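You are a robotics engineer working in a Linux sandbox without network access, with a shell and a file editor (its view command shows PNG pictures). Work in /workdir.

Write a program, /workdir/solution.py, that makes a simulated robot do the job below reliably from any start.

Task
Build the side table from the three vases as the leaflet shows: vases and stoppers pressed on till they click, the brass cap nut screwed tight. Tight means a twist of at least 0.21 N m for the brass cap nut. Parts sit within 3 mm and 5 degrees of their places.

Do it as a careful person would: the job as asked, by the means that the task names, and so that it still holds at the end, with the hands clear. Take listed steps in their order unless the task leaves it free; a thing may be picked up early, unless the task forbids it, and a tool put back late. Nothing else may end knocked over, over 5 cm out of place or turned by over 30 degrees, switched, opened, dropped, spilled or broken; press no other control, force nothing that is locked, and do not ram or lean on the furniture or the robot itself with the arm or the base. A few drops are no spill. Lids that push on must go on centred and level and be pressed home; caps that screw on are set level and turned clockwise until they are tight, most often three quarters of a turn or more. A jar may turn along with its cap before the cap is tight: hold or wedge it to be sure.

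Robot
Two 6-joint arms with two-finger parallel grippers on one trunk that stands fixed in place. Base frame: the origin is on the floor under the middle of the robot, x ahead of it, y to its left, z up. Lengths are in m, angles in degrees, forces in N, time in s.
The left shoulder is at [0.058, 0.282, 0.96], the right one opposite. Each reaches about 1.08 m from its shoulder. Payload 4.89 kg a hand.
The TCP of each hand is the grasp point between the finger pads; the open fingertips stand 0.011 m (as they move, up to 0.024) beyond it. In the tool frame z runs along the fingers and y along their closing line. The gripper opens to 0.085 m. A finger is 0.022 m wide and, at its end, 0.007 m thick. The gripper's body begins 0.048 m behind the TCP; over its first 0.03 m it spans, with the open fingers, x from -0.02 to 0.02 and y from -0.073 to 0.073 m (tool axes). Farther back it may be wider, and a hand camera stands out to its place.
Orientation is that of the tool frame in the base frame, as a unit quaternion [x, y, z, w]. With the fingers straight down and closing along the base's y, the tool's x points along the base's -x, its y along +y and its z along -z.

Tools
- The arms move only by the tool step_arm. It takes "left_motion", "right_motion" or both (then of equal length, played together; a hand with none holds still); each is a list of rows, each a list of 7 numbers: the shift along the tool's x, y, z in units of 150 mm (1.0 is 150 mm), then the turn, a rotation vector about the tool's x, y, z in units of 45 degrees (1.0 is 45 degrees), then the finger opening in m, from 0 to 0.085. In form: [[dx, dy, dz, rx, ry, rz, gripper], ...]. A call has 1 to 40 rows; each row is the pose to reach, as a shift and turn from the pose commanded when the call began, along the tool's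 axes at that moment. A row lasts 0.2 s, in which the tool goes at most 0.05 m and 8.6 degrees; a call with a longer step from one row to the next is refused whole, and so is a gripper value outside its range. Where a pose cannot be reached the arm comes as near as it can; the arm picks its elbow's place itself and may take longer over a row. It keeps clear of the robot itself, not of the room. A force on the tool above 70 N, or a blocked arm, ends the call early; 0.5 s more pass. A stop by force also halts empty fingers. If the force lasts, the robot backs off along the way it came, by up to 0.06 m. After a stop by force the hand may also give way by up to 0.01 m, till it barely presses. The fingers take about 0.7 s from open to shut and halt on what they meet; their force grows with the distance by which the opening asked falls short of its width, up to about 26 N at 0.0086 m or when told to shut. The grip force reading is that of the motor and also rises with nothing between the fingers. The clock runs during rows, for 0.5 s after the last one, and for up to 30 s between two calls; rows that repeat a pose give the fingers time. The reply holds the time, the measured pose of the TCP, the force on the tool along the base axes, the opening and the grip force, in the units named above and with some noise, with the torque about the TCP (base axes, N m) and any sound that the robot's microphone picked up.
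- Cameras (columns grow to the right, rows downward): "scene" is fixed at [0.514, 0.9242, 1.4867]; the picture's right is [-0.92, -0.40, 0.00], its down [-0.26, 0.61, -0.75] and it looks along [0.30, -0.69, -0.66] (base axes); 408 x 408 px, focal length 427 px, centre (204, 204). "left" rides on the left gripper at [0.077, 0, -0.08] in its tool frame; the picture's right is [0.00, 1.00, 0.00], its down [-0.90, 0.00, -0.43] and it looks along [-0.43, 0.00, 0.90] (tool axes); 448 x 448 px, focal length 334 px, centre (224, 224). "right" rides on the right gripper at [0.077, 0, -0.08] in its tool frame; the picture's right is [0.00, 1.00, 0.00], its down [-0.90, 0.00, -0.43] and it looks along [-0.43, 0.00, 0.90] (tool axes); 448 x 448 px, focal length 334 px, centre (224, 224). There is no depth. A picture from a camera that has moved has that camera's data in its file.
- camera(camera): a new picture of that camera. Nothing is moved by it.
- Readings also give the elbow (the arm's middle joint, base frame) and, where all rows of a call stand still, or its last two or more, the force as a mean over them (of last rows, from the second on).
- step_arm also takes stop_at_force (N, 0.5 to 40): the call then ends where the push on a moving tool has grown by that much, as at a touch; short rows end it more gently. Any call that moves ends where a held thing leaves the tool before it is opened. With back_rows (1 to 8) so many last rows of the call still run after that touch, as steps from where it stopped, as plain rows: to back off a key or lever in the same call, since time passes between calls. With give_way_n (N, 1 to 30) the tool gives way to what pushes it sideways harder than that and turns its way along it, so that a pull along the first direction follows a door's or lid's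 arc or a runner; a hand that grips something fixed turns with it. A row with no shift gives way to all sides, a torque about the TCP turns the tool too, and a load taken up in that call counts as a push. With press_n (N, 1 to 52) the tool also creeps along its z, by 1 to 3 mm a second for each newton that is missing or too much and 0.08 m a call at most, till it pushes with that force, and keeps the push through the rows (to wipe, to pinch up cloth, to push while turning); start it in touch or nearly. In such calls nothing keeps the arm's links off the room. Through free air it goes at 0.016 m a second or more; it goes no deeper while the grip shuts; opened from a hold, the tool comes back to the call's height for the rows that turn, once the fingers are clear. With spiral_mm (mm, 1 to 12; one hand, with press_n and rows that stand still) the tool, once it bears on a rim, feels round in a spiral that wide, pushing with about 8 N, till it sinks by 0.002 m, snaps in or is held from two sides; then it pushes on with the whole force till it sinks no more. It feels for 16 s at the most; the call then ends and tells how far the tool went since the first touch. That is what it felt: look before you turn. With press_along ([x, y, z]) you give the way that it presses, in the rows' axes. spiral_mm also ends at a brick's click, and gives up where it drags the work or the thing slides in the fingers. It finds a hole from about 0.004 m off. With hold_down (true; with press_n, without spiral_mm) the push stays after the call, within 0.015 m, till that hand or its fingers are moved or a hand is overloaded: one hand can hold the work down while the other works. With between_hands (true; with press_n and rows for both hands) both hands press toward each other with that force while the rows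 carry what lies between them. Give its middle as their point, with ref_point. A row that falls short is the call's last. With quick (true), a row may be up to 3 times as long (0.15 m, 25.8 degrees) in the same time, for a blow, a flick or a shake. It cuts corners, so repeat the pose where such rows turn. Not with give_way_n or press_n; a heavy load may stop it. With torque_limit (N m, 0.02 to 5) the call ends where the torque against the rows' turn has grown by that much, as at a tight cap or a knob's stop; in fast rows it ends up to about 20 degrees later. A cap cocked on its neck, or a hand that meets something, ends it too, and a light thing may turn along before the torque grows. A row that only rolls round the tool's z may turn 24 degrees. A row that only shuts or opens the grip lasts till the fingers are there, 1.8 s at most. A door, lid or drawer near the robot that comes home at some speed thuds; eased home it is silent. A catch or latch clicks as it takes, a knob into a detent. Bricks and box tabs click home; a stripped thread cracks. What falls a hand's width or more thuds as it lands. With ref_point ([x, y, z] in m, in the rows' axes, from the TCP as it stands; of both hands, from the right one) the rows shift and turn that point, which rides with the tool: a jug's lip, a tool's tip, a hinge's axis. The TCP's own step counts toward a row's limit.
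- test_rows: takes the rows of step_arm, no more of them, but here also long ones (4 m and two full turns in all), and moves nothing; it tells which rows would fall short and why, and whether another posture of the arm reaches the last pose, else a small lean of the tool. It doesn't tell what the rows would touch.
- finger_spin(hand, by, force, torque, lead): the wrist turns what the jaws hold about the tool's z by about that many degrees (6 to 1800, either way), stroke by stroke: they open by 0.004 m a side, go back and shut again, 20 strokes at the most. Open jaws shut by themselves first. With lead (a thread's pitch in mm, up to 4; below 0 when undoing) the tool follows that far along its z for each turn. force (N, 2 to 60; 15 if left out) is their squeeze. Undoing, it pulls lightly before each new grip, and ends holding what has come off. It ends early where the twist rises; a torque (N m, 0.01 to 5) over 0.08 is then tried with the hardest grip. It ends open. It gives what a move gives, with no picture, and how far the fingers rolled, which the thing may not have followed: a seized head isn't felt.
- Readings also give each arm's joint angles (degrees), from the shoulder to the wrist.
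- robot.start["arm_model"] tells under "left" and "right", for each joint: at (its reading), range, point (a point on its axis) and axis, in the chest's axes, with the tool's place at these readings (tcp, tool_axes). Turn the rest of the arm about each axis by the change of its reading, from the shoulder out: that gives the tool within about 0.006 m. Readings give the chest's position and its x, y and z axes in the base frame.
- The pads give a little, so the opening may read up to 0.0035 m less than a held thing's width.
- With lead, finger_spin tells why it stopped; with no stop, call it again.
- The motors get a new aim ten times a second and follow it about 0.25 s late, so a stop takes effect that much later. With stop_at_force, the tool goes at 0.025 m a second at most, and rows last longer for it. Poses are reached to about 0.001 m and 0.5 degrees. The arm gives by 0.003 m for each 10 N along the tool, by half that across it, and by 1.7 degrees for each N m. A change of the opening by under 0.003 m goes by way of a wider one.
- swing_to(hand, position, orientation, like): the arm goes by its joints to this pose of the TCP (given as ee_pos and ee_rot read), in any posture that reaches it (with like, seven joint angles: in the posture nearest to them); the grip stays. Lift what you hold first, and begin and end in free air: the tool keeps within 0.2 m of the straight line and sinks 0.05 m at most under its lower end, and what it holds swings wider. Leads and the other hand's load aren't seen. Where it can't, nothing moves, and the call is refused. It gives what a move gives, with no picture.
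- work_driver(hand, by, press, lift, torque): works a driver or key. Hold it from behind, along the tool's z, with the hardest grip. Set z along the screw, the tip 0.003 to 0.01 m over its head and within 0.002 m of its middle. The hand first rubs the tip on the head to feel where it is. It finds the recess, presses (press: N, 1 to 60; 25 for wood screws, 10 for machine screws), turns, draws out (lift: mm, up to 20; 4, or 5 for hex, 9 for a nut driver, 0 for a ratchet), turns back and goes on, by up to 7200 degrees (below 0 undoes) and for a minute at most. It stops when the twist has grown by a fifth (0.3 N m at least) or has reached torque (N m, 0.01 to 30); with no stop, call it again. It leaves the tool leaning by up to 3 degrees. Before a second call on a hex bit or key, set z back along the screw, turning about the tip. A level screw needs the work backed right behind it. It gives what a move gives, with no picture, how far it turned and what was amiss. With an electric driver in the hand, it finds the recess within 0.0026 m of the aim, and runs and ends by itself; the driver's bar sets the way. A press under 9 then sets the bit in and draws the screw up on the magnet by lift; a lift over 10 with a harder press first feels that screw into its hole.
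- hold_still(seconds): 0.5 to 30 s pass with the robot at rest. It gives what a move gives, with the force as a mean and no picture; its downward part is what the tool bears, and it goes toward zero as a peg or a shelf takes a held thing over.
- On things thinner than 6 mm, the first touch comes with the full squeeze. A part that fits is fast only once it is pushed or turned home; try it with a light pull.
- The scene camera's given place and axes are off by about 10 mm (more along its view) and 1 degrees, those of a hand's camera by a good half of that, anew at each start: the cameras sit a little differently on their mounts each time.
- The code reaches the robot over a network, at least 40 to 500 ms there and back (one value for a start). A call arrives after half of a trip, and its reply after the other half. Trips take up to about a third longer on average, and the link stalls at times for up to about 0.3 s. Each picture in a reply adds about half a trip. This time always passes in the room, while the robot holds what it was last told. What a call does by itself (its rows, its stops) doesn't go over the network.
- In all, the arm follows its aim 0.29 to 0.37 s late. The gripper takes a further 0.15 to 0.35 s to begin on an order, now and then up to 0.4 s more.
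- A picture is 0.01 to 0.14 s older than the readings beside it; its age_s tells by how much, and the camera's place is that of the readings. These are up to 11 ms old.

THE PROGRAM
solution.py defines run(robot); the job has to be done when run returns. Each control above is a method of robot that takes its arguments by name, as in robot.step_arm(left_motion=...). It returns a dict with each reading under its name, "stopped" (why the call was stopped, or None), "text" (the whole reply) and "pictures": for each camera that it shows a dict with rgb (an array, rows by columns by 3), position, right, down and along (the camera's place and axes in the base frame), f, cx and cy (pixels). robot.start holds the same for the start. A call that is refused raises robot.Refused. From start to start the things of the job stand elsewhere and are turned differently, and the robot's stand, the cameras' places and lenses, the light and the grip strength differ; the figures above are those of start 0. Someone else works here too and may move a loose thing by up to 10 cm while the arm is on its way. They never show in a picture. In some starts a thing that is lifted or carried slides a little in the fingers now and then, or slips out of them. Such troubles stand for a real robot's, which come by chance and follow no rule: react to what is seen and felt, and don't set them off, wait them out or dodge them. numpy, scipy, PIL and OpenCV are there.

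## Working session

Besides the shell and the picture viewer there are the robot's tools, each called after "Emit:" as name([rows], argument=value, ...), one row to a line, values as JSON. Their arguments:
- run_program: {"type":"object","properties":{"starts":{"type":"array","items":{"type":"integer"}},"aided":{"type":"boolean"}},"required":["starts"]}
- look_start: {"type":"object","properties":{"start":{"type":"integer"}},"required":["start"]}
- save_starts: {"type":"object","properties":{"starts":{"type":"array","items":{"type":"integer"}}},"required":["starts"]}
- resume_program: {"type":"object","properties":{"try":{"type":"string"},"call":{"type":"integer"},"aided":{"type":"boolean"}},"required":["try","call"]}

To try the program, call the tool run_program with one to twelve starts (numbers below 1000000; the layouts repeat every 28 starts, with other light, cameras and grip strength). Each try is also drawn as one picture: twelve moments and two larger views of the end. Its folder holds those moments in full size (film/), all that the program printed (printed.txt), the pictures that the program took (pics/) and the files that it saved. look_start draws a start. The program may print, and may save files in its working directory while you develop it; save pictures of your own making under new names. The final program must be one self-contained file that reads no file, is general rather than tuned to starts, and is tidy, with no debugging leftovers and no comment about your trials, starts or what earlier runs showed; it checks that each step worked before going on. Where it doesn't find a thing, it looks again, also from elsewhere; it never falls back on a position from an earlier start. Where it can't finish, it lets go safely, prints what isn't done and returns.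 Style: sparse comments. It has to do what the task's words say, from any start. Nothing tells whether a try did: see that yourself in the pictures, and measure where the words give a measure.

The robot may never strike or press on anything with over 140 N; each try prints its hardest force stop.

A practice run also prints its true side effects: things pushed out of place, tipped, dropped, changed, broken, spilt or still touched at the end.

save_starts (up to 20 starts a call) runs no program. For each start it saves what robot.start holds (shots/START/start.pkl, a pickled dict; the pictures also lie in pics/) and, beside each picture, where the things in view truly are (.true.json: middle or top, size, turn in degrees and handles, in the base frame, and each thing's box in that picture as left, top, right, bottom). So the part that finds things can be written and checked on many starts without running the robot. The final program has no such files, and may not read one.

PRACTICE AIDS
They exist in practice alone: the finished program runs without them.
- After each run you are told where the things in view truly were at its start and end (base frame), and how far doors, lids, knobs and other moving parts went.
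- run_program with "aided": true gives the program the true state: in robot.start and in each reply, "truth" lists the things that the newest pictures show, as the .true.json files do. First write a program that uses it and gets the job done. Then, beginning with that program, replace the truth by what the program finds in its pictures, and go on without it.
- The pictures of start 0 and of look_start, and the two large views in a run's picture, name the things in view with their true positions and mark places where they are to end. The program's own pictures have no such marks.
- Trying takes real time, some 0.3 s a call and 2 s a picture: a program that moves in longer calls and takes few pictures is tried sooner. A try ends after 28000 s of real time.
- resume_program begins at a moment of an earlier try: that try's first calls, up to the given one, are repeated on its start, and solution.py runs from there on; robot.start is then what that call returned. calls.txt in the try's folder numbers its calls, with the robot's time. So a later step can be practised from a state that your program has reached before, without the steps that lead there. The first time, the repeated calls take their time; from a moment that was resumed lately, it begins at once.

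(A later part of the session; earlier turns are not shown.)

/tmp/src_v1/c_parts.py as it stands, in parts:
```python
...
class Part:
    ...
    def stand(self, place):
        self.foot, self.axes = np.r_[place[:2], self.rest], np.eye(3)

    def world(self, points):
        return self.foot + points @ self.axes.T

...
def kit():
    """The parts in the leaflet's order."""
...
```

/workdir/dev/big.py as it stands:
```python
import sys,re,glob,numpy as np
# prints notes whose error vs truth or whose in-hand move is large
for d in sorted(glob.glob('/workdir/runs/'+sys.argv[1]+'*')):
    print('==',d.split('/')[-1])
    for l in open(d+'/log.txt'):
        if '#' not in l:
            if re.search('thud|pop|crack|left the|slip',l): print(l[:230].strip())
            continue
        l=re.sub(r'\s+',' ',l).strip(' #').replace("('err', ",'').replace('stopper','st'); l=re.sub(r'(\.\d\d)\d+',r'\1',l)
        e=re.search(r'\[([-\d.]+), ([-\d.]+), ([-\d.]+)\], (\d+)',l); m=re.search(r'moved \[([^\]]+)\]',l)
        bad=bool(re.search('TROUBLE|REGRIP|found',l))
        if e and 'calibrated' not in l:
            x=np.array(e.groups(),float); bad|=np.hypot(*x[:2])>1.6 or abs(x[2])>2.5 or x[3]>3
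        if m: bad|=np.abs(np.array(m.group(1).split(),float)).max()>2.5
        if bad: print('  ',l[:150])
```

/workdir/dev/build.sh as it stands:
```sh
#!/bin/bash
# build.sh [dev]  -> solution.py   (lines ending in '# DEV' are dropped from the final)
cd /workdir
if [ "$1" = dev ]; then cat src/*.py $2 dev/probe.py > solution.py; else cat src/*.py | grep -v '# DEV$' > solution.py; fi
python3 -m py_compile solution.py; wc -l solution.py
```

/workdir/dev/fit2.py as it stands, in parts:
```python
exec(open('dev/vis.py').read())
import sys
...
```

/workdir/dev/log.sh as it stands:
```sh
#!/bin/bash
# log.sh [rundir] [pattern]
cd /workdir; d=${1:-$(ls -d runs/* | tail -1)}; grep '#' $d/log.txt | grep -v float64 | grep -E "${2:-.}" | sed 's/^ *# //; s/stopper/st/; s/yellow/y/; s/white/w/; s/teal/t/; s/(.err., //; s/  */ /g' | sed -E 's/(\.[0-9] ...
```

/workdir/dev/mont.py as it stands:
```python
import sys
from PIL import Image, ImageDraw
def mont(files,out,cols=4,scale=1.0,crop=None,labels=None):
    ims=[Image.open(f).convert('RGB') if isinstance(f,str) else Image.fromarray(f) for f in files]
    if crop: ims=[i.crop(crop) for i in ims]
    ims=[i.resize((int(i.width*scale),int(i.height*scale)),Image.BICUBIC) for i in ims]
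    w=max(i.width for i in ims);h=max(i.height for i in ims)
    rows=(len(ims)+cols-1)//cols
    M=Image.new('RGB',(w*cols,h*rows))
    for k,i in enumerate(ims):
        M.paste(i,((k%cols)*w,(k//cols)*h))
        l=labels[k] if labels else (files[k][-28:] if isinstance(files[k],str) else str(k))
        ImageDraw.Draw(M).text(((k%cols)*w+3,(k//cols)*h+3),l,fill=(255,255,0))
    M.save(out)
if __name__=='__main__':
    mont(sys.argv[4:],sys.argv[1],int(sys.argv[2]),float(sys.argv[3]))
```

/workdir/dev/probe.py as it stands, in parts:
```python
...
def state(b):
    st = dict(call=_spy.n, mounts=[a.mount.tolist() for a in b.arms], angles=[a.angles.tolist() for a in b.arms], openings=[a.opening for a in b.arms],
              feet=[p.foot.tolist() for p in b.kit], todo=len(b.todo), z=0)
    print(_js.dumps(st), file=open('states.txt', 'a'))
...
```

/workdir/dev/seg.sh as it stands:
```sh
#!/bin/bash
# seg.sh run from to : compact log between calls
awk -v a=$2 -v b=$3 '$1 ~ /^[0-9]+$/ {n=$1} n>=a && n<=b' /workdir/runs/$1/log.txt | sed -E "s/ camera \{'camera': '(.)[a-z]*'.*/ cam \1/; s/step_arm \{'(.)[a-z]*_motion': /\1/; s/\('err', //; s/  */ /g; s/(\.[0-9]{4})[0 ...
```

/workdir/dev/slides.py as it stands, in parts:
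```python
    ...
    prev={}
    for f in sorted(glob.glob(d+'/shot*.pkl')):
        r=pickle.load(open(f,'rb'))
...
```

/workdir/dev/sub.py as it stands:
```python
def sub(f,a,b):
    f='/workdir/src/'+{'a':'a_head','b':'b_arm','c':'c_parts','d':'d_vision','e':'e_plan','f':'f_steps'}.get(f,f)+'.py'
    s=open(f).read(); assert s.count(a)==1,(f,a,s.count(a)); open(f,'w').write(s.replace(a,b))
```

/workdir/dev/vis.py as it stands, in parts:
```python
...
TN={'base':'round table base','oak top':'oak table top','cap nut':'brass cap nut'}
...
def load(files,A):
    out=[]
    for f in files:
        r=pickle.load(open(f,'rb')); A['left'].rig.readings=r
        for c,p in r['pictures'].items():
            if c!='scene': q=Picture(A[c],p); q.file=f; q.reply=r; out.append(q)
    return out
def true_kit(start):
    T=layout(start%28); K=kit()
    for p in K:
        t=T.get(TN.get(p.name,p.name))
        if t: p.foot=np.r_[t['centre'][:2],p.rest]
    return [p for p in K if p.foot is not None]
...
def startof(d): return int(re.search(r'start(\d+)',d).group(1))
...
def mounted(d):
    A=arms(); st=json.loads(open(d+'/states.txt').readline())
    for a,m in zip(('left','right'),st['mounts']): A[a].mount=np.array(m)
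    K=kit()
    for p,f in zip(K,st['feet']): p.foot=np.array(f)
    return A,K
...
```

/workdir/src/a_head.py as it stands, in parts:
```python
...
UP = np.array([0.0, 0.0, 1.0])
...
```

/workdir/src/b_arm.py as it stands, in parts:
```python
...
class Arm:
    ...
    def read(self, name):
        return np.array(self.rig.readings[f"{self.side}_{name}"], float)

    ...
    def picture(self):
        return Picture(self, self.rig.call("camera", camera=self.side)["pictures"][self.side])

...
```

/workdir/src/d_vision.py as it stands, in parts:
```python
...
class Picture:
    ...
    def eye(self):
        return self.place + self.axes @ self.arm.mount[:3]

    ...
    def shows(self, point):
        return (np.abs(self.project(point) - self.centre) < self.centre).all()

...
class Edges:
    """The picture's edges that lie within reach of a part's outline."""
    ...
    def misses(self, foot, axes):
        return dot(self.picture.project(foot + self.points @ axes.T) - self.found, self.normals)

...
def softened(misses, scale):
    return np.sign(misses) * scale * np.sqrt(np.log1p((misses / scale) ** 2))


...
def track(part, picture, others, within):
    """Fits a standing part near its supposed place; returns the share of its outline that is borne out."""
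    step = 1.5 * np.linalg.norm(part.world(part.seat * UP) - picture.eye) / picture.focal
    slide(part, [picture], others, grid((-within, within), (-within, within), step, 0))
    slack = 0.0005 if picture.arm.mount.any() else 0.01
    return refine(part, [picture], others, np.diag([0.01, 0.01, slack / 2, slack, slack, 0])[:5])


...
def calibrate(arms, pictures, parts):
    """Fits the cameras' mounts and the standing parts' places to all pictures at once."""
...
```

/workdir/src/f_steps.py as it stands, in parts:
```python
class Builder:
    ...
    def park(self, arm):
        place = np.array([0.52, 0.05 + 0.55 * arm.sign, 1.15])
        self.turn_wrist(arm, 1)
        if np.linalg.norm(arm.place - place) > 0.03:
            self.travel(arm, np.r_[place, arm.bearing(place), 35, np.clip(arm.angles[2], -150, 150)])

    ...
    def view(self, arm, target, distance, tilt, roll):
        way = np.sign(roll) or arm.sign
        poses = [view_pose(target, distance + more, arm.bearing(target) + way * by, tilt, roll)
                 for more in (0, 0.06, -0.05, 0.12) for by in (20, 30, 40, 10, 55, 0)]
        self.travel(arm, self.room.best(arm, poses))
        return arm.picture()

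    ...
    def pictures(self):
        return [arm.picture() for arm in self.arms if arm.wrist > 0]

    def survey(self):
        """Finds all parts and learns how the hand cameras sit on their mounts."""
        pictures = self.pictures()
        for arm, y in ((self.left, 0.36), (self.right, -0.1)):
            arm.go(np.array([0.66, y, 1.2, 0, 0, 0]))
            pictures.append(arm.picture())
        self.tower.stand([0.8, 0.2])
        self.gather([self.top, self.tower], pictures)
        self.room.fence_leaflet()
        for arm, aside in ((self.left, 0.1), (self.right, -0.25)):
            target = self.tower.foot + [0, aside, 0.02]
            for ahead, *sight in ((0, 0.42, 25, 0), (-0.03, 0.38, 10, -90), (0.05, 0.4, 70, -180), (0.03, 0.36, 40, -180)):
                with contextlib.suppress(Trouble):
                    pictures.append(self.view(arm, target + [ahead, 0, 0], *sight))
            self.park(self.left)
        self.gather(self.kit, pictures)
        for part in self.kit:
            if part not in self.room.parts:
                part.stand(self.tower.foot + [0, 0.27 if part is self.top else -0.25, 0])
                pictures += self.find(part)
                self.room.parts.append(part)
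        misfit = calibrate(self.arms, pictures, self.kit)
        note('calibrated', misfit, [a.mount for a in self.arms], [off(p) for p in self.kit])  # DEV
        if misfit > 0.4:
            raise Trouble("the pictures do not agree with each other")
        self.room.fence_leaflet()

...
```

```bash
cd /workdir; python3 dev/big.py 024; dev/log.sh runs/024_start9 'hold|lowered|pull|on tower|cpu|stroke' 120;  n=$(grep -B1 "TROUBLE it slip" runs/024_start10/log.txt | head -1 | cut -d' ' -f1); dev/seg.sh 024_start10 $((n-4)) $((n+5)) 250
```

```text
== 024_start10
93 186.8 step_arm {'right_motion': 17} [0.8515, -0.2207, 1.0159] F [0.1, -0.7, -1.3] T [0.12, 0.02, 0.09] w 0.0 stopped in row 8 (right hand): the held thing left the tool; the commanded pose is now the
   TROUBLE it slipped out of the fingers
   review teal vase 0.02 [-114.9, 70.5, 9.8], 78, 20.0)
   TROUBLE the teal vase is nowhere to be seen standing
   review teal vase 0.03 [-117.6, 56.9, 9.8], 78, 20.0)
   found teal vase [-13.4, 7.3, 9.8], 78, 20.0)
   spot teal vase 0.28 [-10.6, 4.6, 9.8], 78, 20.0)
   TROUBLE it is not where it was
   review teal vase 0.33 [-10.2, 5.6, 9.8], 78, 20.0)
   TROUBLE the teal vase is nowhere to be seen standing
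   review teal vase 0.3 [-10.0, 5.3, 9.8], 78, 20.0)
   TROUBLE the teal vase is nowhere to be seen standing
== 024_start9
   hold white vase 0.88 moved [ 1.01 0.63 -0.40 ] tilt [-0.35 -0.26] [1.6, 0.5, 0.5], 0, -50.0)
   review yellow vase 0.88 [1.2, 1.4, -0.5], 0, -88.0)
   review yellow st 0.99 [1.3, 1.2, 0.5], 0, -88.0)
   hold white st 0.9 moved [ 0.02 -0.01 0.32] tilt [-0.21 -0.25] [1.3, 1.0, 0.4], 1, -74.0)
   review yellow vase 0.86 [1.2, 2.2, -0.4], 0, -88.0)
   review yellow st 0.98 [1.4, 1.4, 0.5], 0, -88.0)
   spot teal st 0.04 [-66.8, -60.9, 0.5], 0, -180.0)
   TROUBLE it is not where it was
   review teal st 0.0 [-58.0, -60.3, 0.5], 0, -180.0)
   found teal st [0.8, 1.1, 0.5], 0, -180.0)
   review yellow vase 0.87 [1.1, 2.4, -0.4], 0, -88.0)
   review yellow st 1.0 [1.3, 1.5, 0.5], 0, -88.0)
   review yellow vase 0.89 [1.1, 1.4, -0.5], 0, -88.0)
   review yellow st 0.99 [0.9, 1.5, 0.5], 0, -88.0)
   spot yellow vase 0.84 [1.2, 1.9, -0.4], 0, -88.0)
   spot yellow vase 0.88 [0.9, 1.6, -0.3], 0, -88.0)
   spot yellow vase 0.86 [1.0, 1.7, -0.3], 0, -88.0)
   spot yellow vase 0.82 [0.9, 1.4, -0.3], 0, -88.0)
   hold yellow vase 0.88 moved [0.76 0.54 0.09 ] tilt [ 0.07 -0.20] [0.8, 1.6, 0.1], 0, -73.0)
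   hold yellow vase 0.89 moved [0.06 0.10 0.28] tilt [-0.20 0.39] [0.9, 1.4, 0.6], 1, -73.0)
   pressed snap 0.00 [0.9, 1.6, 0.0], 0, -72.0)
   review yellow st 0.94 [1.3, 1.2, 0.5], 0, -88.0)
   tower 0.91 [1.8, 0.3, 0.1], 0, -87.0) [0.73 0.07 1.14]
   review oak top 1.0 [1.2, 1.2, -0.1], 0, -90.0)
   hold oak top 0.9 moved [0.30 0.58 0.90] tilt [ 5.30 -0.32] [0.5, 1.5, 0.6], 5, -90.0)
   tower 0.87 [1.0, 1.3, -0.0], 0, -87.0) [0.73 0.07 1.15]
   lowered oak top 0.00 [0.9, 1.5, -0.4], 1, -116.0)
   hold cap nut 0.8 moved [ 0.36 0.62 -0.34] tilt [ 0.66 -0.53] [1.6, -0.8, -0.8], 0, -176.0)
   tower 0.8 [1.6, 1.2, 0.2], 0, -87.0) [0.73 0.07 1.16 ]
   lowered cap nut 0.00 [1.2, -1.1, -1.1], 1, -176.0)
   tower 0.82 [1.5, 1.3, 0.1], 0, -87.0) [0.73 0.07 1.16]
   hold cap nut 0.75 moved [ 0.38 0.33 -0.18] tilt [-0.10 0.12 ] [1.9, -0.2, -0.6], 1, -176.0)
   tower 0.81 [1.4, 1.2, 0.1], 0, -87.0) [0.73 0.07 1.16]
   lowered cap nut 0.00 [1.6, -0.9, -0.2], 0, -177.0)
   stroke 0.00 [1.0, -2.2, -1.4], 1, -35.0)
hold w vase 0.8 moved [0.9707 1.1261 0.658 ] tilt [-0.7717 0.1476] [0.9, 0.4, 0.5], 1, -50.0)
hold w vase 0.89 moved [0.7695 0.3691 0.2488] tilt [-0.521 -0.4084] [1.0, 1.0, 1.1], 0, -50.0)
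lowered w vase 0.0152 [0.6, 0.3, 0.3], 0, -50.0)
hold w vase 0.88 moved [ 1.0117 0.6358 -0.409 ] tilt [-0.3565 -0.2698] [1.6, 0.5, 0.5], 0, -50.0)
lowered w vase 0.0003 [0.2, 0.4, 0.2], 0, -50.0)
hold w st 0.89 moved [0.0356 1.0428 0.4942] tilt [-0.2782 -1.2271] [0.7, 0.5, -0.2], 1, -73.0)
hold w st 0.9 moved [ 0.0293 -0.0137 0.3234] tilt [-0.2115 -0.2573] [1.3, 1.0, 0.4], 1, -74.0)
lowered w st 0.0005 [0.7, 0.6, 0.1], 0, -74.0)
hold t vase 0.84 moved [ 1.0758 -1.127 0.5204] tilt [-0.463 0.621] [1.3, 0.3, 0.2], 0, 119.0)
hold t vase 0.91 moved [-0.4816 1.3608 0.124 ] tilt [ 0.1964 -1.0602] [0.3, 0.4, 0.4], 1, 119.0)
lowered t vase 0.0154 [1.4, 0.1, 0.4], 1, 119.0)
hold t vase 0.9 moved [-0.1765 0.1176 -0.1475] tilt [0.1392 0.0594] [0.3, 0.5, 0.3], 1, 119.0)
lowered t vase 0.0008 [0.9, 0.1, 0.7], 0, 119.0)
hold t st 0.95 moved [-0.0799 0.1384 -0.4669] tilt [0.0269 0.0692] [1.3, 0.6, -0.2], 1, -155.0)
hold t st 0.97 moved [ 0.132 0.5726 -0.017 ] tilt [-0.4307 -1.0672] [0.4, 0.2, -0.6], 1, -155.0)
lowered t st -6.9669e-05 [0.3, -0.2, -0.0], 0, -155.0)
hold y vase 0.88 moved [0.769 0.5485 0.093 ] tilt [ 0.0709 -0.2078] [0.8, 1.6, 0.1], 0, -73.0)
hold y vase 0.89 moved [0.0669 0.1039 0.2883] tilt [-0.2085 0.3911] [0.9, 1.4, 0.6], 1, -73.0)
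lowered y vase 0.0006 [0.5, 1.4, -0.0], 0, -72.0)
hold y st 0.95 moved [ 0.3296 1.1434 -0.9727] tilt [ 0.0897 -0.9298] [1.0, 1.1, -1.5], 1, -60.0)
hold y st 0.94 moved [ 0.576 -0.0216 -0.4647] tilt [-1.5639 -0.6007] [1.3, 0.7, -1.5], 1, -60.0)
lowered y st 0.0006 [0.9, 0.7, -1.0], 2, -59.0)
hold oak top 0.9 moved [0.3059 0.5893 0.9085] tilt [ 5.305 -0.3282] [0.5, 1.5, 0.6], 5, -90.0)
hold oak top 0.98 moved [-0.8376 0.077 -0.336 ] tilt [-0.2359 -0.1327] [0.6, 0.6, 0.1], 0, -117.0)
hold oak top 0.98 moved [ 0.163 0.1216 -0.2606] tilt [0.2062 0.037 ] [0.9, 1.1, -0.3], 1, -117.0)
lowered oak top 0.0008 [0.9, 1.5, -0.4], 1, -116.0)
on tower oak top 0.96 0.0006 [0.3, 1.1, 0.4], 0, -116.0)
hold cap nut 0.8 moved [ 0.3669 0.6255 -0.3471] tilt [ 0.6618 -0.5389] [1.6, -0.8, -0.8], 0, -176.0)
hold cap nut 0.72 moved [-0.1978 -0.0282 -0.2052] tilt [-0.0302 0.0866] [1.4, -0.7, -0.2], 1, -176.0)
lowered cap nut 0.0098 [1.2, -1.1, -1.1], 1, -176.0)
hold cap nut 0.75 moved [ 0.3877 0.3378 -0.1825] tilt [-0.1054 0.122 ] [1.9, -0.2, -0.6], 1, -176.0)
lowered cap nut 0.0100 [1.1, -0.8, -1.0], 0, -176.0)
hold cap nut 0.77 moved [ 0.2385 -0.2895 0.0513] tilt [-0.1213 0.1376] [1.3, -0.9, -0.4], 1, -176.0)
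lowered cap nut 0.0078 [1.6, -0.9, -0.2], 0, -177.0)
pull -2.8 [0.7, -0.8, -1.3], 0, 110.0)
stroke 0.0066 [1.0, -2.2, -1.4], 1, -35.0)
on tower cap nut 0.86 0.0070 [1.3, 0.9, -1.0], 0, -35.0)
cpu 54.6360
89 180.2 r6, saf: 5} [0.8771, -0.2478, 0.8614] F [-0.4, 0.0, -0.2] w 0.076 
90 180.2 cam r
 # spot teal vase 0.85 [0.6, -0.7, 0.1], 0, -2.0)
91 182.9 r2} [0.8769, -0.2479, 0.8615] F [0.5, 0.2, 0.3] w 0.0494 
92 184.6 r5} [0.8777, -0.2485, 0.8911] F [-0.9, 0.2, -3.2] w 0.0494 
93 186.8 r17} [0.8515, -0.2207, 1.0159] F [0.1, -0.7, -1.3] w 0.0 stopped in row 8 : the held thing left the tool; the commanded pose is now the 
 # TROUBLE it slipped out of the fingers
94 189.0 r2} [0.8522, -0.2211, 1.017] F [-0.9, 0.4, 0.7] w 0.0753 
95 190.6 r4} [0.8533, -0.2204, 1.0615] F [-0.9, 0.0, -0.4] w 0.0753 
96 192.6 r5} [0.7316, -0.2768, 1.0237] F [0.0, -0.6, -0.2] w 0.0855 
97 192.6 cam r
 # review teal vase 0.02 [-114.9, 70.5, 9.8], 78, 20.0)
98 194.0 r2} [0.731, -0.2749, 1.0237] F [-0.3, -0.2, 0.8] w 0.0855 
```

View /workdir/runs/024_start10/film.png

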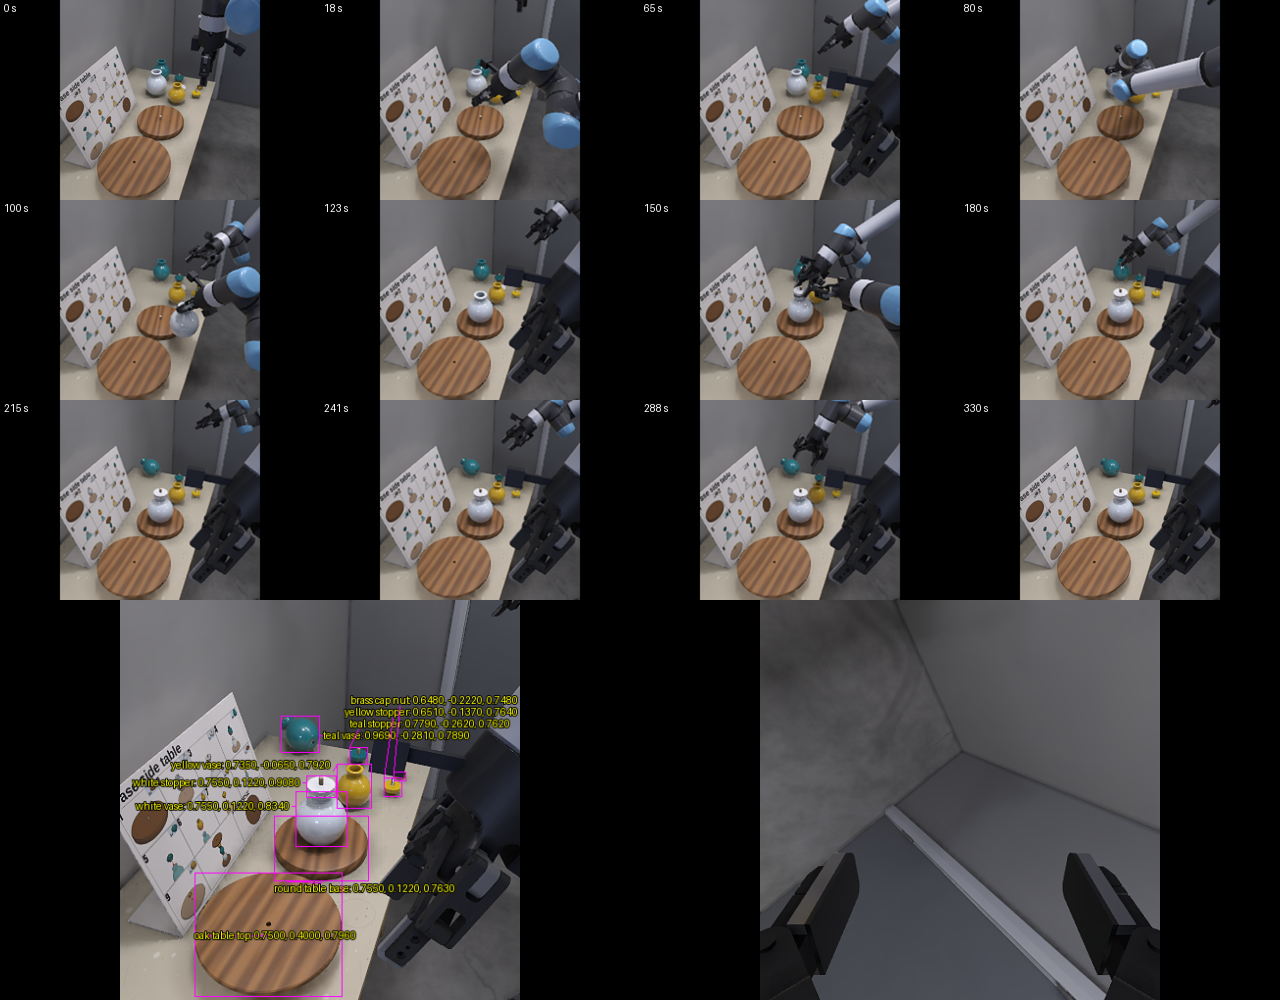

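```bash
cd /workdir; cat > dev/calcheck.py <<'E'
exec(open('dev/vis.py').read())
for d in sys.argv[1:]:
    A,K=mounted(d); print(d,[ (np.round((p.foot-t.foot)[:2]*1000,1)).tolist() for p,t in zip(K,true_kit(startof(d)))])
    E=[]
    for q in load(sorted(glob.glob(d+'/shot*.pkl')),A):
        tr={t['name']:t for t in q.reply.get('truth',[])}; P=[]
        for j,p in enumerate(kit()):
            u=tr.get(TN.get(p.name,p.name)); h=.046 if j==0 else max(l[:,0].max() for l in p.lumps)
            if u and u['tilt']==0: p.foot=np.array(u['centre'])-h/2*UP; p.free=abs(p.foot[2]-p.rest)<.002; P.append(p)
        for p in P:
            if p.free and q.shows(p.foot):
                p.stand(p.foot); f=p.foot; o=[x for x in P if x is not p]
                if track(p,q,o,.003)>.75:
                    e=Edges(q,p,o,2); e.n=p.name,tuple(f.round(3)); e.f=f; E.append(e)
                p.stand(f)
    names=sorted({e.n for e in E}); m0=np.r_[A['left'].mount,A['right'].mount]
    def cost(v,focal,E):
        A['left'].mount,A['right'].mount=(m0+v[:12]/1000).reshape(2,6); out=[v[:12]/10,v[12:18]/10,v[18:]*3]
        for e in E:
            k=e.picture.arm.side=='right'; e.picture.focal=e.picture.reply['pictures'][e.picture.arm.side]['f']+focal*v[12+k]
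            e.picture.centre=223.5+focal*v[14+2*k:16+2*k]
            i=18+2*names.index(e.n); out.append(e.weights*softened(e.misses(e.f+np.r_[v[i:i+2],0]/1000,np.eye(3)),.5))
        return np.concatenate(out)
    z=np.zeros(18+2*len(names)); print(len(E),'cost0',(cost(z,0,E)**2).sum()/2)
    for focal in (0,1):
        r=least_squares(cost,z,args=(focal,E),max_nfev=8); print(round(r.cost),r.x[:6],r.x[6:12],r.x[12:18],'mean',r.x[18:].reshape(-1,2).mean(0))
E
python3 dev/calcheck.py runs/024_start9 runs/021_start12 runs/021_start13 runs/021_start16
```

```text
runs/024_start9 [[1.2, 1.3], [1.7, 0.7], [1.0, 0.9], [0.7, -0.0], [0.8, 0.6], [1.1, 0.9], [0.7, 1.1], [0.9, 1.5], [0.3, 1.0]]
227 cost0 3035.881650635055
1221 [ 0.4  -0.69 -0.47 -1.38 -0.47  1.  ] [-0.44 -0.21  0.39 -0.62  1.22 -0.21] [-0. -0.  0.  0. -0. -0.] mean [0.9  0.79]
1207 [ 0.45 -0.61  0.18  0.8  -0.14  0.83] [-0.48 -0.24  0.53  0.05  0.38 -0.25] [-0.78 -0.23  0.2  -0.71 -0.35 -0.28] mean [0.91 0.8 ]
runs/021_start12 [[-0.8, 1.0], [-0.4, 0.8], [-0.7, 0.7], [-0.5, 1.3], [-1.0, 1.1], [-0.1, 0.4], [-0.8, 0.9], [-1.3, 0.5], [-0.4, 1.0]]
132 cost0 1732.4723814057897
997 [ 1.   -1.27 -0.14 -3.02 -2.02  0.84] [-0.65  0.39  0.49  1.01  1.84  0.08] [ 0.  0.  0. -0. -0. -0.] mean [-0.5   0.68]
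985 [ 0.99 -1.43 -0.65 -3.48 -0.23  0.79] [-0.73  0.46  0.87 -1.32  0.83  0.  ] [ 0.44 -0.5   0.65  0.03 -0.45  0.9 ] mean [-0.52  0.7 ]
runs/021_start13 [[-0.2, 0.7], [0.4, 0.4], [0.1, 0.4], [-0.0, -0.3], [-0.7, 0.1], [-0.5, -0.2], [-0.2, 0.2], [-0.2, 0.7], [-0.5, 0.1]]
123 cost0 1202.197951251805
908 [-0.84 -0.59 -0.28 -1.    1.36  0.35] [-0.5   0.23  0.49  1.08  1.08 -0.78] [ 0. -0.  0.  0.  0. -0.] mean [-0.12  0.17]
904 [-1.   -0.63 -0.65 -1.19 -0.08  0.28] [-0.57  0.24  0.66  0.49 -0.05 -0.98] [ 0.41 -0.2  -0.7   0.03 -0.49  0.22] mean [-0.13  0.18]
runs/021_start16 [[-0.1, 0.4], [1.0, 1.1], [-0.1, 1.0], [0.8, 0.8], [0.8, 0.5], [0.1, -0.4], [0.4, 0.9], [-1.1, 0.4], [-0.3, 0.4]]
127 cost0 1248.7081941356168
741 [ 0.77  0.27 -0.16  0.3  -1.88  2.6 ] [-0.28  0.36  0.56  0.59  0.47  1.52] [ 0.  0. -0.  0. -0. -0.] mean [0.1  0.39]
721 [ 0.78  0.14 -0.28  2.44 -1.24  2.31] [-0.33  0.35  1.16 -0.17  0.26  1.32] [ 0.1  -0.9   0.23 -0.9  -0.15  0.26] mean [0.13 0.43]
```

```bash
cd /workdir; python3 - <<'E'
exec(open('/workdir/dev/sub.py').read())
sub('f','''        misfit = calibrate(''','''        for arm in (self.right, self.left):
            self.park(arm.other)
            for sight in ((0.2, 65, -180), (0.19, 20, -90), (0.19, 15, 0)):
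                with contextlib.suppress(Trouble):
                    pictures.append(self.view(arm, self.tower.world(self.tower.seat * UP), *sight))
        misfit = calibrate(''')
E
cat > /tmp/exp.py <<'E'
def run(robot):
    b = Builder(robot); b.survey(); state(b)
E
dev/build.sh dev /tmp/exp.py
```

```text
1260 solution.py
```

Emit:
run_program(starts=[9,12,13,16], aided=true)

```text
start 9: the program ran to its end; ended at 103 s after 36 calls; force stops 0; side effects: none; picture: runs/025_start9/film.png
truly, at the start (base frame, m): round table base middle [0.735, 0.075, 0.763], turned -87.0 degrees; oak table top middle [0.75, 0.35, 0.796], turned -90.0 degrees; white vase middle [0.983, -0.084, 0.806], turned -60.0 degrees; white stopper middle [0.752, -0.21, 0.762], turned -84.0 degrees; teal vase middle [0.854, -0.231, 0.799], turned 96.0 degrees; teal stopper middle [0.741, -0.313, 0.762], turned 179.0 degrees; yellow vase middle [0.661, -0.118, 0.792], turned -88.0 degrees; yellow stopper middle [0.625, -0.246, 0.764], turned -88.0 degrees; brass cap nut middle [0.682, -0.317, 0.748], turned 179.0 degrees; leaflet middle [0.998, 0.32, 0.887], turned -91.0 degrees
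truly, at the end (base frame, m): round table base middle [0.735, 0.075, 0.763], turned -87.0 degrees; oak table top middle [0.75, 0.35, 0.796], turned -90.0 degrees; white vase middle [0.983, -0.084, 0.806], turned -60.0 degrees; white stopper middle [0.752, -0.21, 0.762], turned -84.0 degrees; teal vase middle [0.854, -0.231, 0.799], turned 96.0 degrees; teal stopper middle [0.741, -0.313, 0.762], turned 179.0 degrees; yellow vase middle [0.661, -0.118, 0.792], turned -88.0 degrees; yellow stopper middle [0.625, -0.246, 0.764], turned -88.0 degrees; brass cap nut middle [0.682, -0.317, 0.748], turned 179.0 degrees; leaflet middle [0.998, 0.32, 0.887], turned -91.0 degrees

start 12: the program ran to its end; ended at 108 s after 36 calls; force stops 0; side effects: none; picture: runs/025_start12/film.png
truly, at the start (base frame, m): round table base middle [0.746, 0.114, 0.763], turned -82.0 degrees; oak table top middle [0.75, 0.4, 0.796], turned -90.0 degrees; white vase middle [1.006, -0.096, 0.806], turned 159.0 degrees; white stopper middle [0.615, -0.275, 0.762], turned -151.0 degrees; teal vase middle [0.878, -0.252, 0.799], turned -106.0 degrees; teal stopper middle [0.718, -0.201, 0.762], turned 81.0 degrees; yellow vase middle [0.717, -0.089, 0.792], turned -174.0 degrees; yellow stopper middle [0.621, -0.154, 0.764], turned 8.0 degrees; brass cap nut middle [0.629, -0.055, 0.748], turned -147.0 degrees
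truly, at the end (base frame, m): round table base middle [0.746, 0.114, 0.763], turned -82.0 degrees; oak table top middle [0.75, 0.4, 0.796], turned -90.0 degrees; white vase middle [1.006, -0.096, 0.806], turned 159.0 degrees; teal vase middle [0.878, -0.252, 0.799], turned -106.0 degrees; yellow vase middle [0.717, -0.089, 0.792], turned -174.0 degrees; brass cap nut middle [0.629, -0.055, 0.748], turned -147.0 degrees; leaflet middle [1.011, 0.238, 0.887], turned -93.0 degrees

start 13: the program ran to its end; ended at 88 s after 36 calls; force stops 0; side effects: none; picture: runs/025_start13/film.png
truly, at the start (base frame, m): round table base middle [0.806, 0.168, 0.763], turned -98.0 degrees; oak table top middle [0.75, 0.45, 0.796], turned -90.0 degrees; white vase middle [0.883, -0.043, 0.806], turned -90.0 degrees; white stopper middle [1.005, -0.089, 0.762], turned 24.0 degrees; teal vase middle [0.832, -0.183, 0.799], turned -5.0 degrees; teal stopper middle [0.725, -0.197, 0.762], turned -65.0 degrees; yellow vase middle [0.711, -0.035, 0.792], turned -104.0 degrees; yellow stopper middle [0.635, 0.057, 0.764], turned 85.0 degrees; brass cap nut middle [0.645, -0.133, 0.748], turned 105.0 degrees
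truly, at the end (base frame, m): round table base middle [0.806, 0.168, 0.763], turned -98.0 degrees; oak table top middle [0.75, 0.45, 0.796], turned -90.0 degrees; white vase middle [0.883, -0.043, 0.806], turned -90.0 degrees; white stopper middle [1.005, -0.089, 0.762], turned 24.0 degrees; teal vase middle [0.832, -0.183, 0.799], turned -5.0 degrees; teal stopper middle [0.725, -0.197, 0.762], turned -65.0 degrees; yellow vase middle [0.711, -0.035, 0.792], turned -104.0 degrees; yellow stopper middle [0.635, 0.057, 0.764], turned 85.0 degrees; brass cap nut middle [0.645, -0.133, 0.748], turned 105.0 degrees; leaflet middle [1.008, 0.296, 0.887], turned -89.0 degrees

start 16: the program ran to its end; ended at 97 s after 36 calls; force stops 0; side effects: none; picture: runs/025_start16/film.png
truly, at the start (base frame, m): round table base middle [0.783, 0.283, 0.763], turned -94.0 degrees; oak table top middle [0.8, 0.55, 0.796], turned -90.0 degrees; white vase middle [0.913, 0.095, 0.806], turned -95.0 degrees; white stopper middle [0.785, 0.101, 0.762], turned -179.0 degrees; teal vase middle [0.963, -0.089, 0.799], turned -89.0 degrees; teal stopper middle [0.848, -0.078, 0.762], turned 28.0 degrees; yellow vase middle [0.673, -0.098, 0.792], turned 175.0 degrees; yellow stopper middle [0.763, -0.019, 0.764], turned 177.0 degrees; brass cap nut middle [0.67, 0.093, 0.748], turned -68.0 degrees
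truly, at the end (base frame, m): round table base middle [0.783, 0.283, 0.763], turned -94.0 degrees; oak table top middle [0.8, 0.55, 0.796], turned -90.0 degrees; white vase middle [0.913, 0.095, 0.806], turned -95.0 degrees; white stopper middle [0.785, 0.101, 0.762], turned -179.0 degrees; teal vase middle [0.963, -0.089, 0.799], turned -89.0 degrees; teal stopper middle [0.848, -0.078, 0.762], turned 28.0 degrees; yellow vase middle [0.673, -0.098, 0.792], turned 175.0 degrees; brass cap nut middle [0.67, 0.093, 0.748], turned -68.0 degrees; leaflet middle [1.019, 0.429, 0.887], turned -86.0 degrees
```

```bash
cd /workdir; cat > /tmp/t1.py <<'E'
exec(open('dev/vis.py').read())
ref={9:('024',[0.4,-0.69,-0.47,-1.38,-0.47,1.,-0.44,-0.21,0.39,-0.62,1.22,-0.21]),12:('021',[1.,-1.27,-0.14,-3.02,-2.02,0.84,-0.65,0.39,0.49,1.01,1.84,0.08]),13:('021',[-0.84,-0.59,-0.28,-1.,1.36,0.35,-0.5,0.23,0.49,1.08,1.08,-0.78]),16:('021',[0.77,0.27,-0.16,0.3,-1.88,2.6,-0.28,0.36,0.56,0.59,0.47,1.52])}
M=lambda d:np.concatenate([a.mount for a in mounted(d)[0].values()])*1000
for s,(r,v) in ref.items():
    print(s,'old',-np.array(v)); print('   new',M(f'runs/025_start{s}')-M(f'runs/{r}_start{s}')-v)
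E
python3 /tmp/t1.py
```

```text
9 old [-0.4   0.69  0.47  1.38  0.47 -1.    0.44  0.21 -0.39  0.62 -1.22  0.21]
   new [ 0.12  0.34  0.19  1.   -0.71  0.15  0.31  0.91 -0.16  2.17 -0.92 -0.66]
12 old [-1.    1.27  0.14  3.02  2.02 -0.84  0.65 -0.39 -0.49 -1.01 -1.84 -0.08]
   new [-0.23  1.09 -0.09  2.71  0.47 -0.14  0.81 -0.28 -0.56 -0.7  -2.15 -0.64]
13 old [ 0.84  0.59  0.28  1.   -1.36 -0.35  0.5  -0.23 -0.49 -1.08 -1.08  0.78]
   new [ 0.88  0.27  0.42  0.43 -1.75  0.59  0.39  0.04 -0.31 -0.54 -1.17 -0.34]
16 old [-0.77 -0.27  0.16 -0.3   1.88 -2.6   0.28 -0.36 -0.56 -0.59 -0.47 -1.52]
   new [-0.66 -0.15  0.28 -0.25  1.29 -2.2   0.23 -0.01 -0.37  0.15 -0.33 -0.94]
```

```bash
cd /workdir; ls; wc -l src/*.py; cat dev/build.sh; cat src/a_head.py src/b_arm.py src/c_parts.py
```

```text
__pycache__
dev
pics
runs
shots
solution.py
src
start0
view
   49 src/a_head.py
  198 src/b_arm.py
   66 src/c_parts.py
  256 src/d_vision.py
  176 src/e_plan.py
  461 src/f_steps.py
 1206 total
#!/bin/bash
# build.sh [dev]  -> solution.py   (lines ending in '# DEV' are dropped from the final)
cd /workdir
if [ "$1" = dev ]; then cat src/*.py $2 dev/probe.py > solution.py; else cat src/*.py | grep -v '# DEV$' > solution.py; fi
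python3 -m py_compile solution.py; wc -l solution.py
"""Builds the vase side table: base, three vases with stoppers, oak top, cap nut."""
import contextlib
import functools
import itertools

import cv2
import numpy as np
from scipy.optimize import least_squares
from scipy.sparse.csgraph import dijkstra
from scipy.spatial.transform import Rotation

UP = np.array([0.0, 0.0, 1.0])
TABLE = 0.74
OPEN = 0.085
SURE = 0.55
BLOCKED = 100
ATTEMPTS = 5
ENGAGED = 0.0095
THREAD = 0.0077
PITCH = 0.00125
TILTS = (45, 38, 52, 30, 58, 20, 10)
CAMERA = np.array([0.077, 0.0, -0.08])
GAZE = np.array([-0.43, 0.0, 0.9])


class Trouble(Exception):
    """A step did not work."""


def unit(v):
    return v / np.maximum(np.linalg.norm(v, axis=-1, keepdims=True), 1e-12)


def turn(vector):
    return Rotation.from_rotvec(vector).as_matrix()


def turn_of(matrix):
    return Rotation.from_matrix(matrix).as_rotvec()


def heading(yaw):
    return np.array([np.cos(np.radians(yaw)), np.sin(np.radians(yaw)), 0.0])


def dot(a, b):
    return (a * b).sum(-1)


def frame(pose):
    """Tool axes of poses given as x, y, z, yaw, tilt from straight down, roll."""
    angles = np.asarray(pose, float)[..., 3:] * [1, -1, 1] + [0, 180, 0]
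    return Rotation.from_euler("ZYZ", angles, degrees=True).as_matrix()


def sampled(waypoints, step, angle=7.5):
    """Poses along the waypoints, the first one left out."""
    path = []
    for a, b in zip(waypoints, waypoints[1:]):
        axes = frame(np.linspace(a, b, 13))
        sweep = 12 * np.linalg.norm(turn_of(axes[1:] @ axes[:-1].transpose(0, 2, 1)), axis=1).max()
        count = int(max(np.linalg.norm(np.subtract(b, a)[:3]) / step, np.degrees(sweep) / angle)) + 1
        path.append(np.linspace(a, b, count + 1)[1:])
    return np.concatenate(path)


def arc(start, end):
    return np.linspace(start, end, int(abs(end - start) / 7.2) + 2)[1:]


def shifted(pose, shift):
    return np.r_[pose[:3] + shift, pose[3:]]


def fingertip(width):
    return 0.024 - 0.013 * abs(width / OPEN) ** 2.4


class Rig:
    """The robot with its newest readings and the sounds it has picked up."""

    def __init__(self, robot):
        self.robot = robot
        self.readings = dict(robot.start)
        self.sounds = ""
        self.arms = Arm(self, "left"), Arm(self, "right")

    def call(self, tool, **arguments):
        try:
            reply = getattr(self.robot, tool)(**arguments)
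        except self.robot.Refused as refusal:
            raise Trouble(f"{tool} was refused: {refusal}") from refusal
        self.readings.update(reply)
        self.sounds += str(reply.get("heard", ""))
        return reply


class Arm:
    LOW = np.array([-100, -90, 10, -60, 25, -173])
    HIGH = np.array([62, 100, 148, 265, 142, 173])

    def __init__(self, rig, side):
        self.rig, self.side = rig, side
        self.sign = 1 if side == "left" else -1
        self.angles = np.zeros(3)
        self.opening = OPEN
        self.mount = np.zeros(6)
        self.held = self.held_foot = self.held_axes = None

    def read(self, name):
        return np.array(self.rig.readings[f"{self.side}_{name}"], float)

    @property
    def other(self):
        return self.rig.arms[self.sign > 0]

    @property
    def place(self):
        return self.read("ee_pos")

    @property
    def axes(self):
        return Rotation.from_quat(self.read("ee_rot")).as_matrix()

    @property
    def pose(self):
        return np.r_[self.place, self.angles]

    @property
    def width(self):
        return float(self.read("grip_width"))

    @property
    def wrist(self):
        return 1 if self.read("joint angles")[5] > 0 else -1

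    def boxes(self):
        """The corners of boxes round the fingers and the palm."""
        half, tip = self.width / 2, fingertip(self.width)
        boxes = [((-.011, .011), (half, half + .008), (-.03, tip)),
                 ((-.013, .013), (half + .005, half + .015), (-.04, tip - .012)),
                 ((-.02, .02), (half, half + .06), (-.06, tip - .04)),
                 ((-.02, .02), (0, .05), (-.06, -.048))]
        return [self.place + np.array(list(itertools.product(*box))) * [1, side, 1] @ self.axes.T
                for box in boxes for side in (1, -1)]

    def bearing(self, point):
        """The yaw of the arm's plane when it reaches for a point."""
        x, y = point[0] - 0.06, 0.42 - self.sign * point[1]
        return -self.sign * np.degrees(np.arctan2(y, x) - np.arcsin(0.134 / np.hypot(x, y)))

    def solve(self, poses, wrist=1):
        """Joint angles, spare reach and points along wrist and forearm for each pose."""
        mirror = np.array([1, -self.sign, 1])
        shoulder = np.array([0.06, -0.42, 0.96])
        axes = frame(poses)
        x, z = axes[:, :, 0] * mirror, axes[:, :, 2] * mirror
        outer = poses[:, :3] * mirror - 0.242 * z - shoulder
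        q1 = np.arctan2(outer[:, 1], outer[:, 0]) - np.arcsin(0.134 / np.hypot(*outer.T[:2]).clip(0.135))
        ahead = np.column_stack([np.cos(q1), np.sin(q1), 0 * q1])
        inward = np.cross(UP, ahead)
        link = wrist * unit(np.cross(z, inward))
        inner = outer - 0.1 * link
        span = np.hypot(dot(inner, ahead), inner[:, 2])
        q3 = np.arccos(np.clip((span**2 - 0.425**2 - 0.392**2) / (2 * 0.425 * 0.392), -1, 1))
        q2 = np.arctan2(dot(inner, ahead), inner[:, 2]) - np.arctan2(0.392 * np.sin(q3), 0.425 + 0.392 * np.cos(q3))
        q4 = q2 + q3 + np.arctan2(link[:, 2], dot(link, ahead))
        q5 = wrist * np.arccos(dot(z, inward).clip(-1, 1))
        q6 = np.arctan2(dot(np.cross(x, link), z), -dot(link, x))
        joints = np.degrees([q1, q2, q3, q4, q5, q6]).T
        if wrist > 0:
            wound = self.sign * (poses[:, 3] - poses[:, 5]) + joints[:, 0]
            joints[:, 5] += 360 * np.round((wound - joints[:, 5]) / 360)
        elbow = 0.425 * (np.sin(q2)[:, None] * ahead + np.cos(q2)[:, None] * UP)
        end = inner - 0.127 * inward
        points = [outer, (outer + inner) / 2, inner, (inner + end) / 2, *np.linspace(end, elbow, 7)[:4]]
        return joints, 0.817 - span, (np.stack(points, 1) + shoulder) * mirror

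    def follow(self, path, settle=1, **options):
        """Plays the poses; tells why it stopped, or None."""
        for poses in np.array_split(path, (len(path) - 1) // 22 + 1):
            poses = np.r_[poses, poses[-1:].repeat(settle, 0)]
            if np.linalg.norm(turn_of(self.axes.T @ frame(poses[0]))) > np.radians(8.4):
                poses = np.r_[[self.pose], poses]
            shifts = (poses[:, :3] - self.place) @ self.axes
            turns = np.degrees(turn_of(self.axes.T @ frame(poses)))
            reply = self.play(np.c_[shifts / 0.15, turns / 45], **options)
            misses = np.c_[poses[:, :3] - self.place, 0.3 * turn_of(self.axes.T @ frame(poses))]
            self.angles = poses[np.linalg.norm(misses, axis=1).argmin(), 3:]
            if any("out of reach" in key for key in reply):
                raise Trouble(f"the {self.side} arm fell short")
            if reply["stopped"]:
                return reply["stopped"]
        return None

    def play(self, rows, **options):
        motion = [[*map(float, row), float(self.opening)] for row in rows]
        reply = self.rig.call("step_arm", **{f"{self.side}_motion": motion}, **options)
        if self.held:
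            self.carry_along()
            if self.width < 0.5 * self.held.girth:
                self.held = None
                raise Trouble("it slipped out of the fingers")
        return reply

    def go(self, *waypoints, step=0.04, **options):
        return self.follow(sampled([self.pose, *waypoints], step), **options)

    def nudge(self, shift, **options):
        return self.play([np.r_[shift @ self.axes / 0.15, 0, 0, 0]] * 4, **options)

    def rest(self, seconds=0.6):
        """The mean force on the tool at rest."""
        self.rig.call("hold_still", seconds=seconds)
        return self.read("force")

    def grip(self, opening):
        self.opening, self.held = opening, None
        self.play(np.zeros((2, 6)))

    def take(self, part):
        self.held = part
        self.held_foot, self.held_axes = (part.foot - self.place) @ self.axes, self.axes.T @ part.axes

    def carry_along(self):
        self.held.foot, self.held.axes = self.place + self.axes @ self.held_foot, self.axes @ self.held_axes

    def carrying(self, foot, yaw=None):
        """The pose that holds the carried part upright with its foot at this place."""
        angles = np.r_[self.angles[0] if yaw is None else yaw, self.angles[1:]]
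        axes = frame(np.r_[foot, angles])
        axes = turn(np.cross(axes @ self.held_axes[:, 2], UP)) @ axes
        upright = Rotation.from_matrix(axes).as_euler("ZYZ", degrees=True) * [1, -1, 1] + [0, 180, 0]
        return np.r_[foot - axes @ self.held_foot, angles + (upright - angles + 180) % 360 - 180]

    def picture(self):
        return Picture(self, self.rig.call("camera", camera=self.side)["pictures"][self.side])

    def swing(self, pose, wrist):
        joints = self.solve(pose[None], wrist)[0][0]
        self.rig.call("swing_to", hand=self.side, position=pose[:3].tolist(), like=np.insert(joints, 2, 0).tolist(),
                      orientation=Rotation.from_matrix(frame(pose)).as_quat().tolist())
        self.angles = pose[3:]
        if self.wrist != wrist or np.linalg.norm(self.place - pose[:3]) > 0.02:
            raise Trouble(f"the {self.side} arm did not swing over")


def revolved(profile, count):
    """Points on the rings of a profile of (height, radius) pairs."""
    angles = np.linspace(0, 2 * np.pi, count, endpoint=False)
    return np.array([(r * np.cos(a), r * np.sin(a), z) for z, r in profile for a in angles])


class Part:
    """A turned part, made of convex lumps and sharp rings given as (height, radius) pairs in mm.

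    It is gripped at the height waist, where it is girth wide. It goes sink deep into the
    part below, carries the next one at the height seat, and waits rest above the work surface.
    """

    def __init__(self, name, colour, lumps, seat, waist=0, girth=0, sink=0, rest=0):
        self.name, self.colour = name, colour
        self.seat, self.waist, self.girth, self.sink = np.array([seat, waist, girth, sink]) / 1000
        self.rest = TABLE + rest / 1000
        self.lumps = [np.array(lump, float) / 1000 for lump in lumps]
        self.shells = [revolved(lump, 72) for lump in self.lumps]
        self.radius, self.belly = max((r, z) for z, r in self.lumps[0])
        self.stand(np.zeros(3))

    def stand(self, place):
        self.foot, self.axes = np.r_[place[:2], self.rest], np.eye(3)

    def world(self, points):
        return self.foot + points @ self.axes.T

    def place_for(self, part):
        return self.world((self.seat - part.sink) * UP)

    def join(self, part):
        self.lumps += [lump + [self.seat - part.sink, 0] for lump in part.lumps]
        self.shells = [revolved(lump, 72) for lump in self.lumps]
        self.seat += part.seat - part.sink


def vase(colour, radius):
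    body = [(0, .5), (.12, .635), (.28, .783), (.5, .91), (.7, .972), (.88, .99), (1.05, .99), (1.25, .952),
            (1.45, .875), (1.68, .72), (1.85, .523)]
    lip = [(2.25, .41), (2.34, .503), (2.4, .49)]
    lumps = [radius * np.array(body), radius * np.array(lip), [(2.4 * radius, .296 * radius + 2)]]
    return Part(f"{colour} vase", colour, lumps, 2.4 * radius, waist=2.34 * radius, girth=1.01 * radius)


def stopper(colour, radius, peg):
    lumps = [[(15, radius - .6), (26.5, radius - .4)], [(26, radius - .4)], peg]
    return Part(f"{colour} stopper", colour, lumps, 27, waist=23, girth=2 * radius, sink=15)


def kit():
    """The parts in the leaflet's order."""
    peg, stud = [(27, 4.8), (43, 4.8), (45, 3)], [(27, 3.8), (47, 3.8), (49, 2.5)]
    base = [[(0, 103), (2, 104.8), (21, 104.8), (28, 100.1)], [(z + 1, r) for z, r in peg]]
    top = [[(0, 122.5), (2.5, 125), (10, 125), (12, 123)], [(10.3, 125)], [(12, 4.7)]]
    nut = [[(0, 15), (1.1, 16), (13, 16), (16.1, 13.1)], [(16.1, 13.1)]]
    return [
        Part("base", "wood", base, 28),
        vase("white", 55), stopper("white", 29, peg),
        vase("teal", 49), stopper("teal", 26, peg),
        vase("yellow", 43), stopper("yellow", 23, stud),
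        Part("oak top", "wood", top, 12, waist=6, girth=12, rest=50),
        Part("cap nut", "yellow", nut, 16, waist=11.5, girth=31.5),
    ]
```

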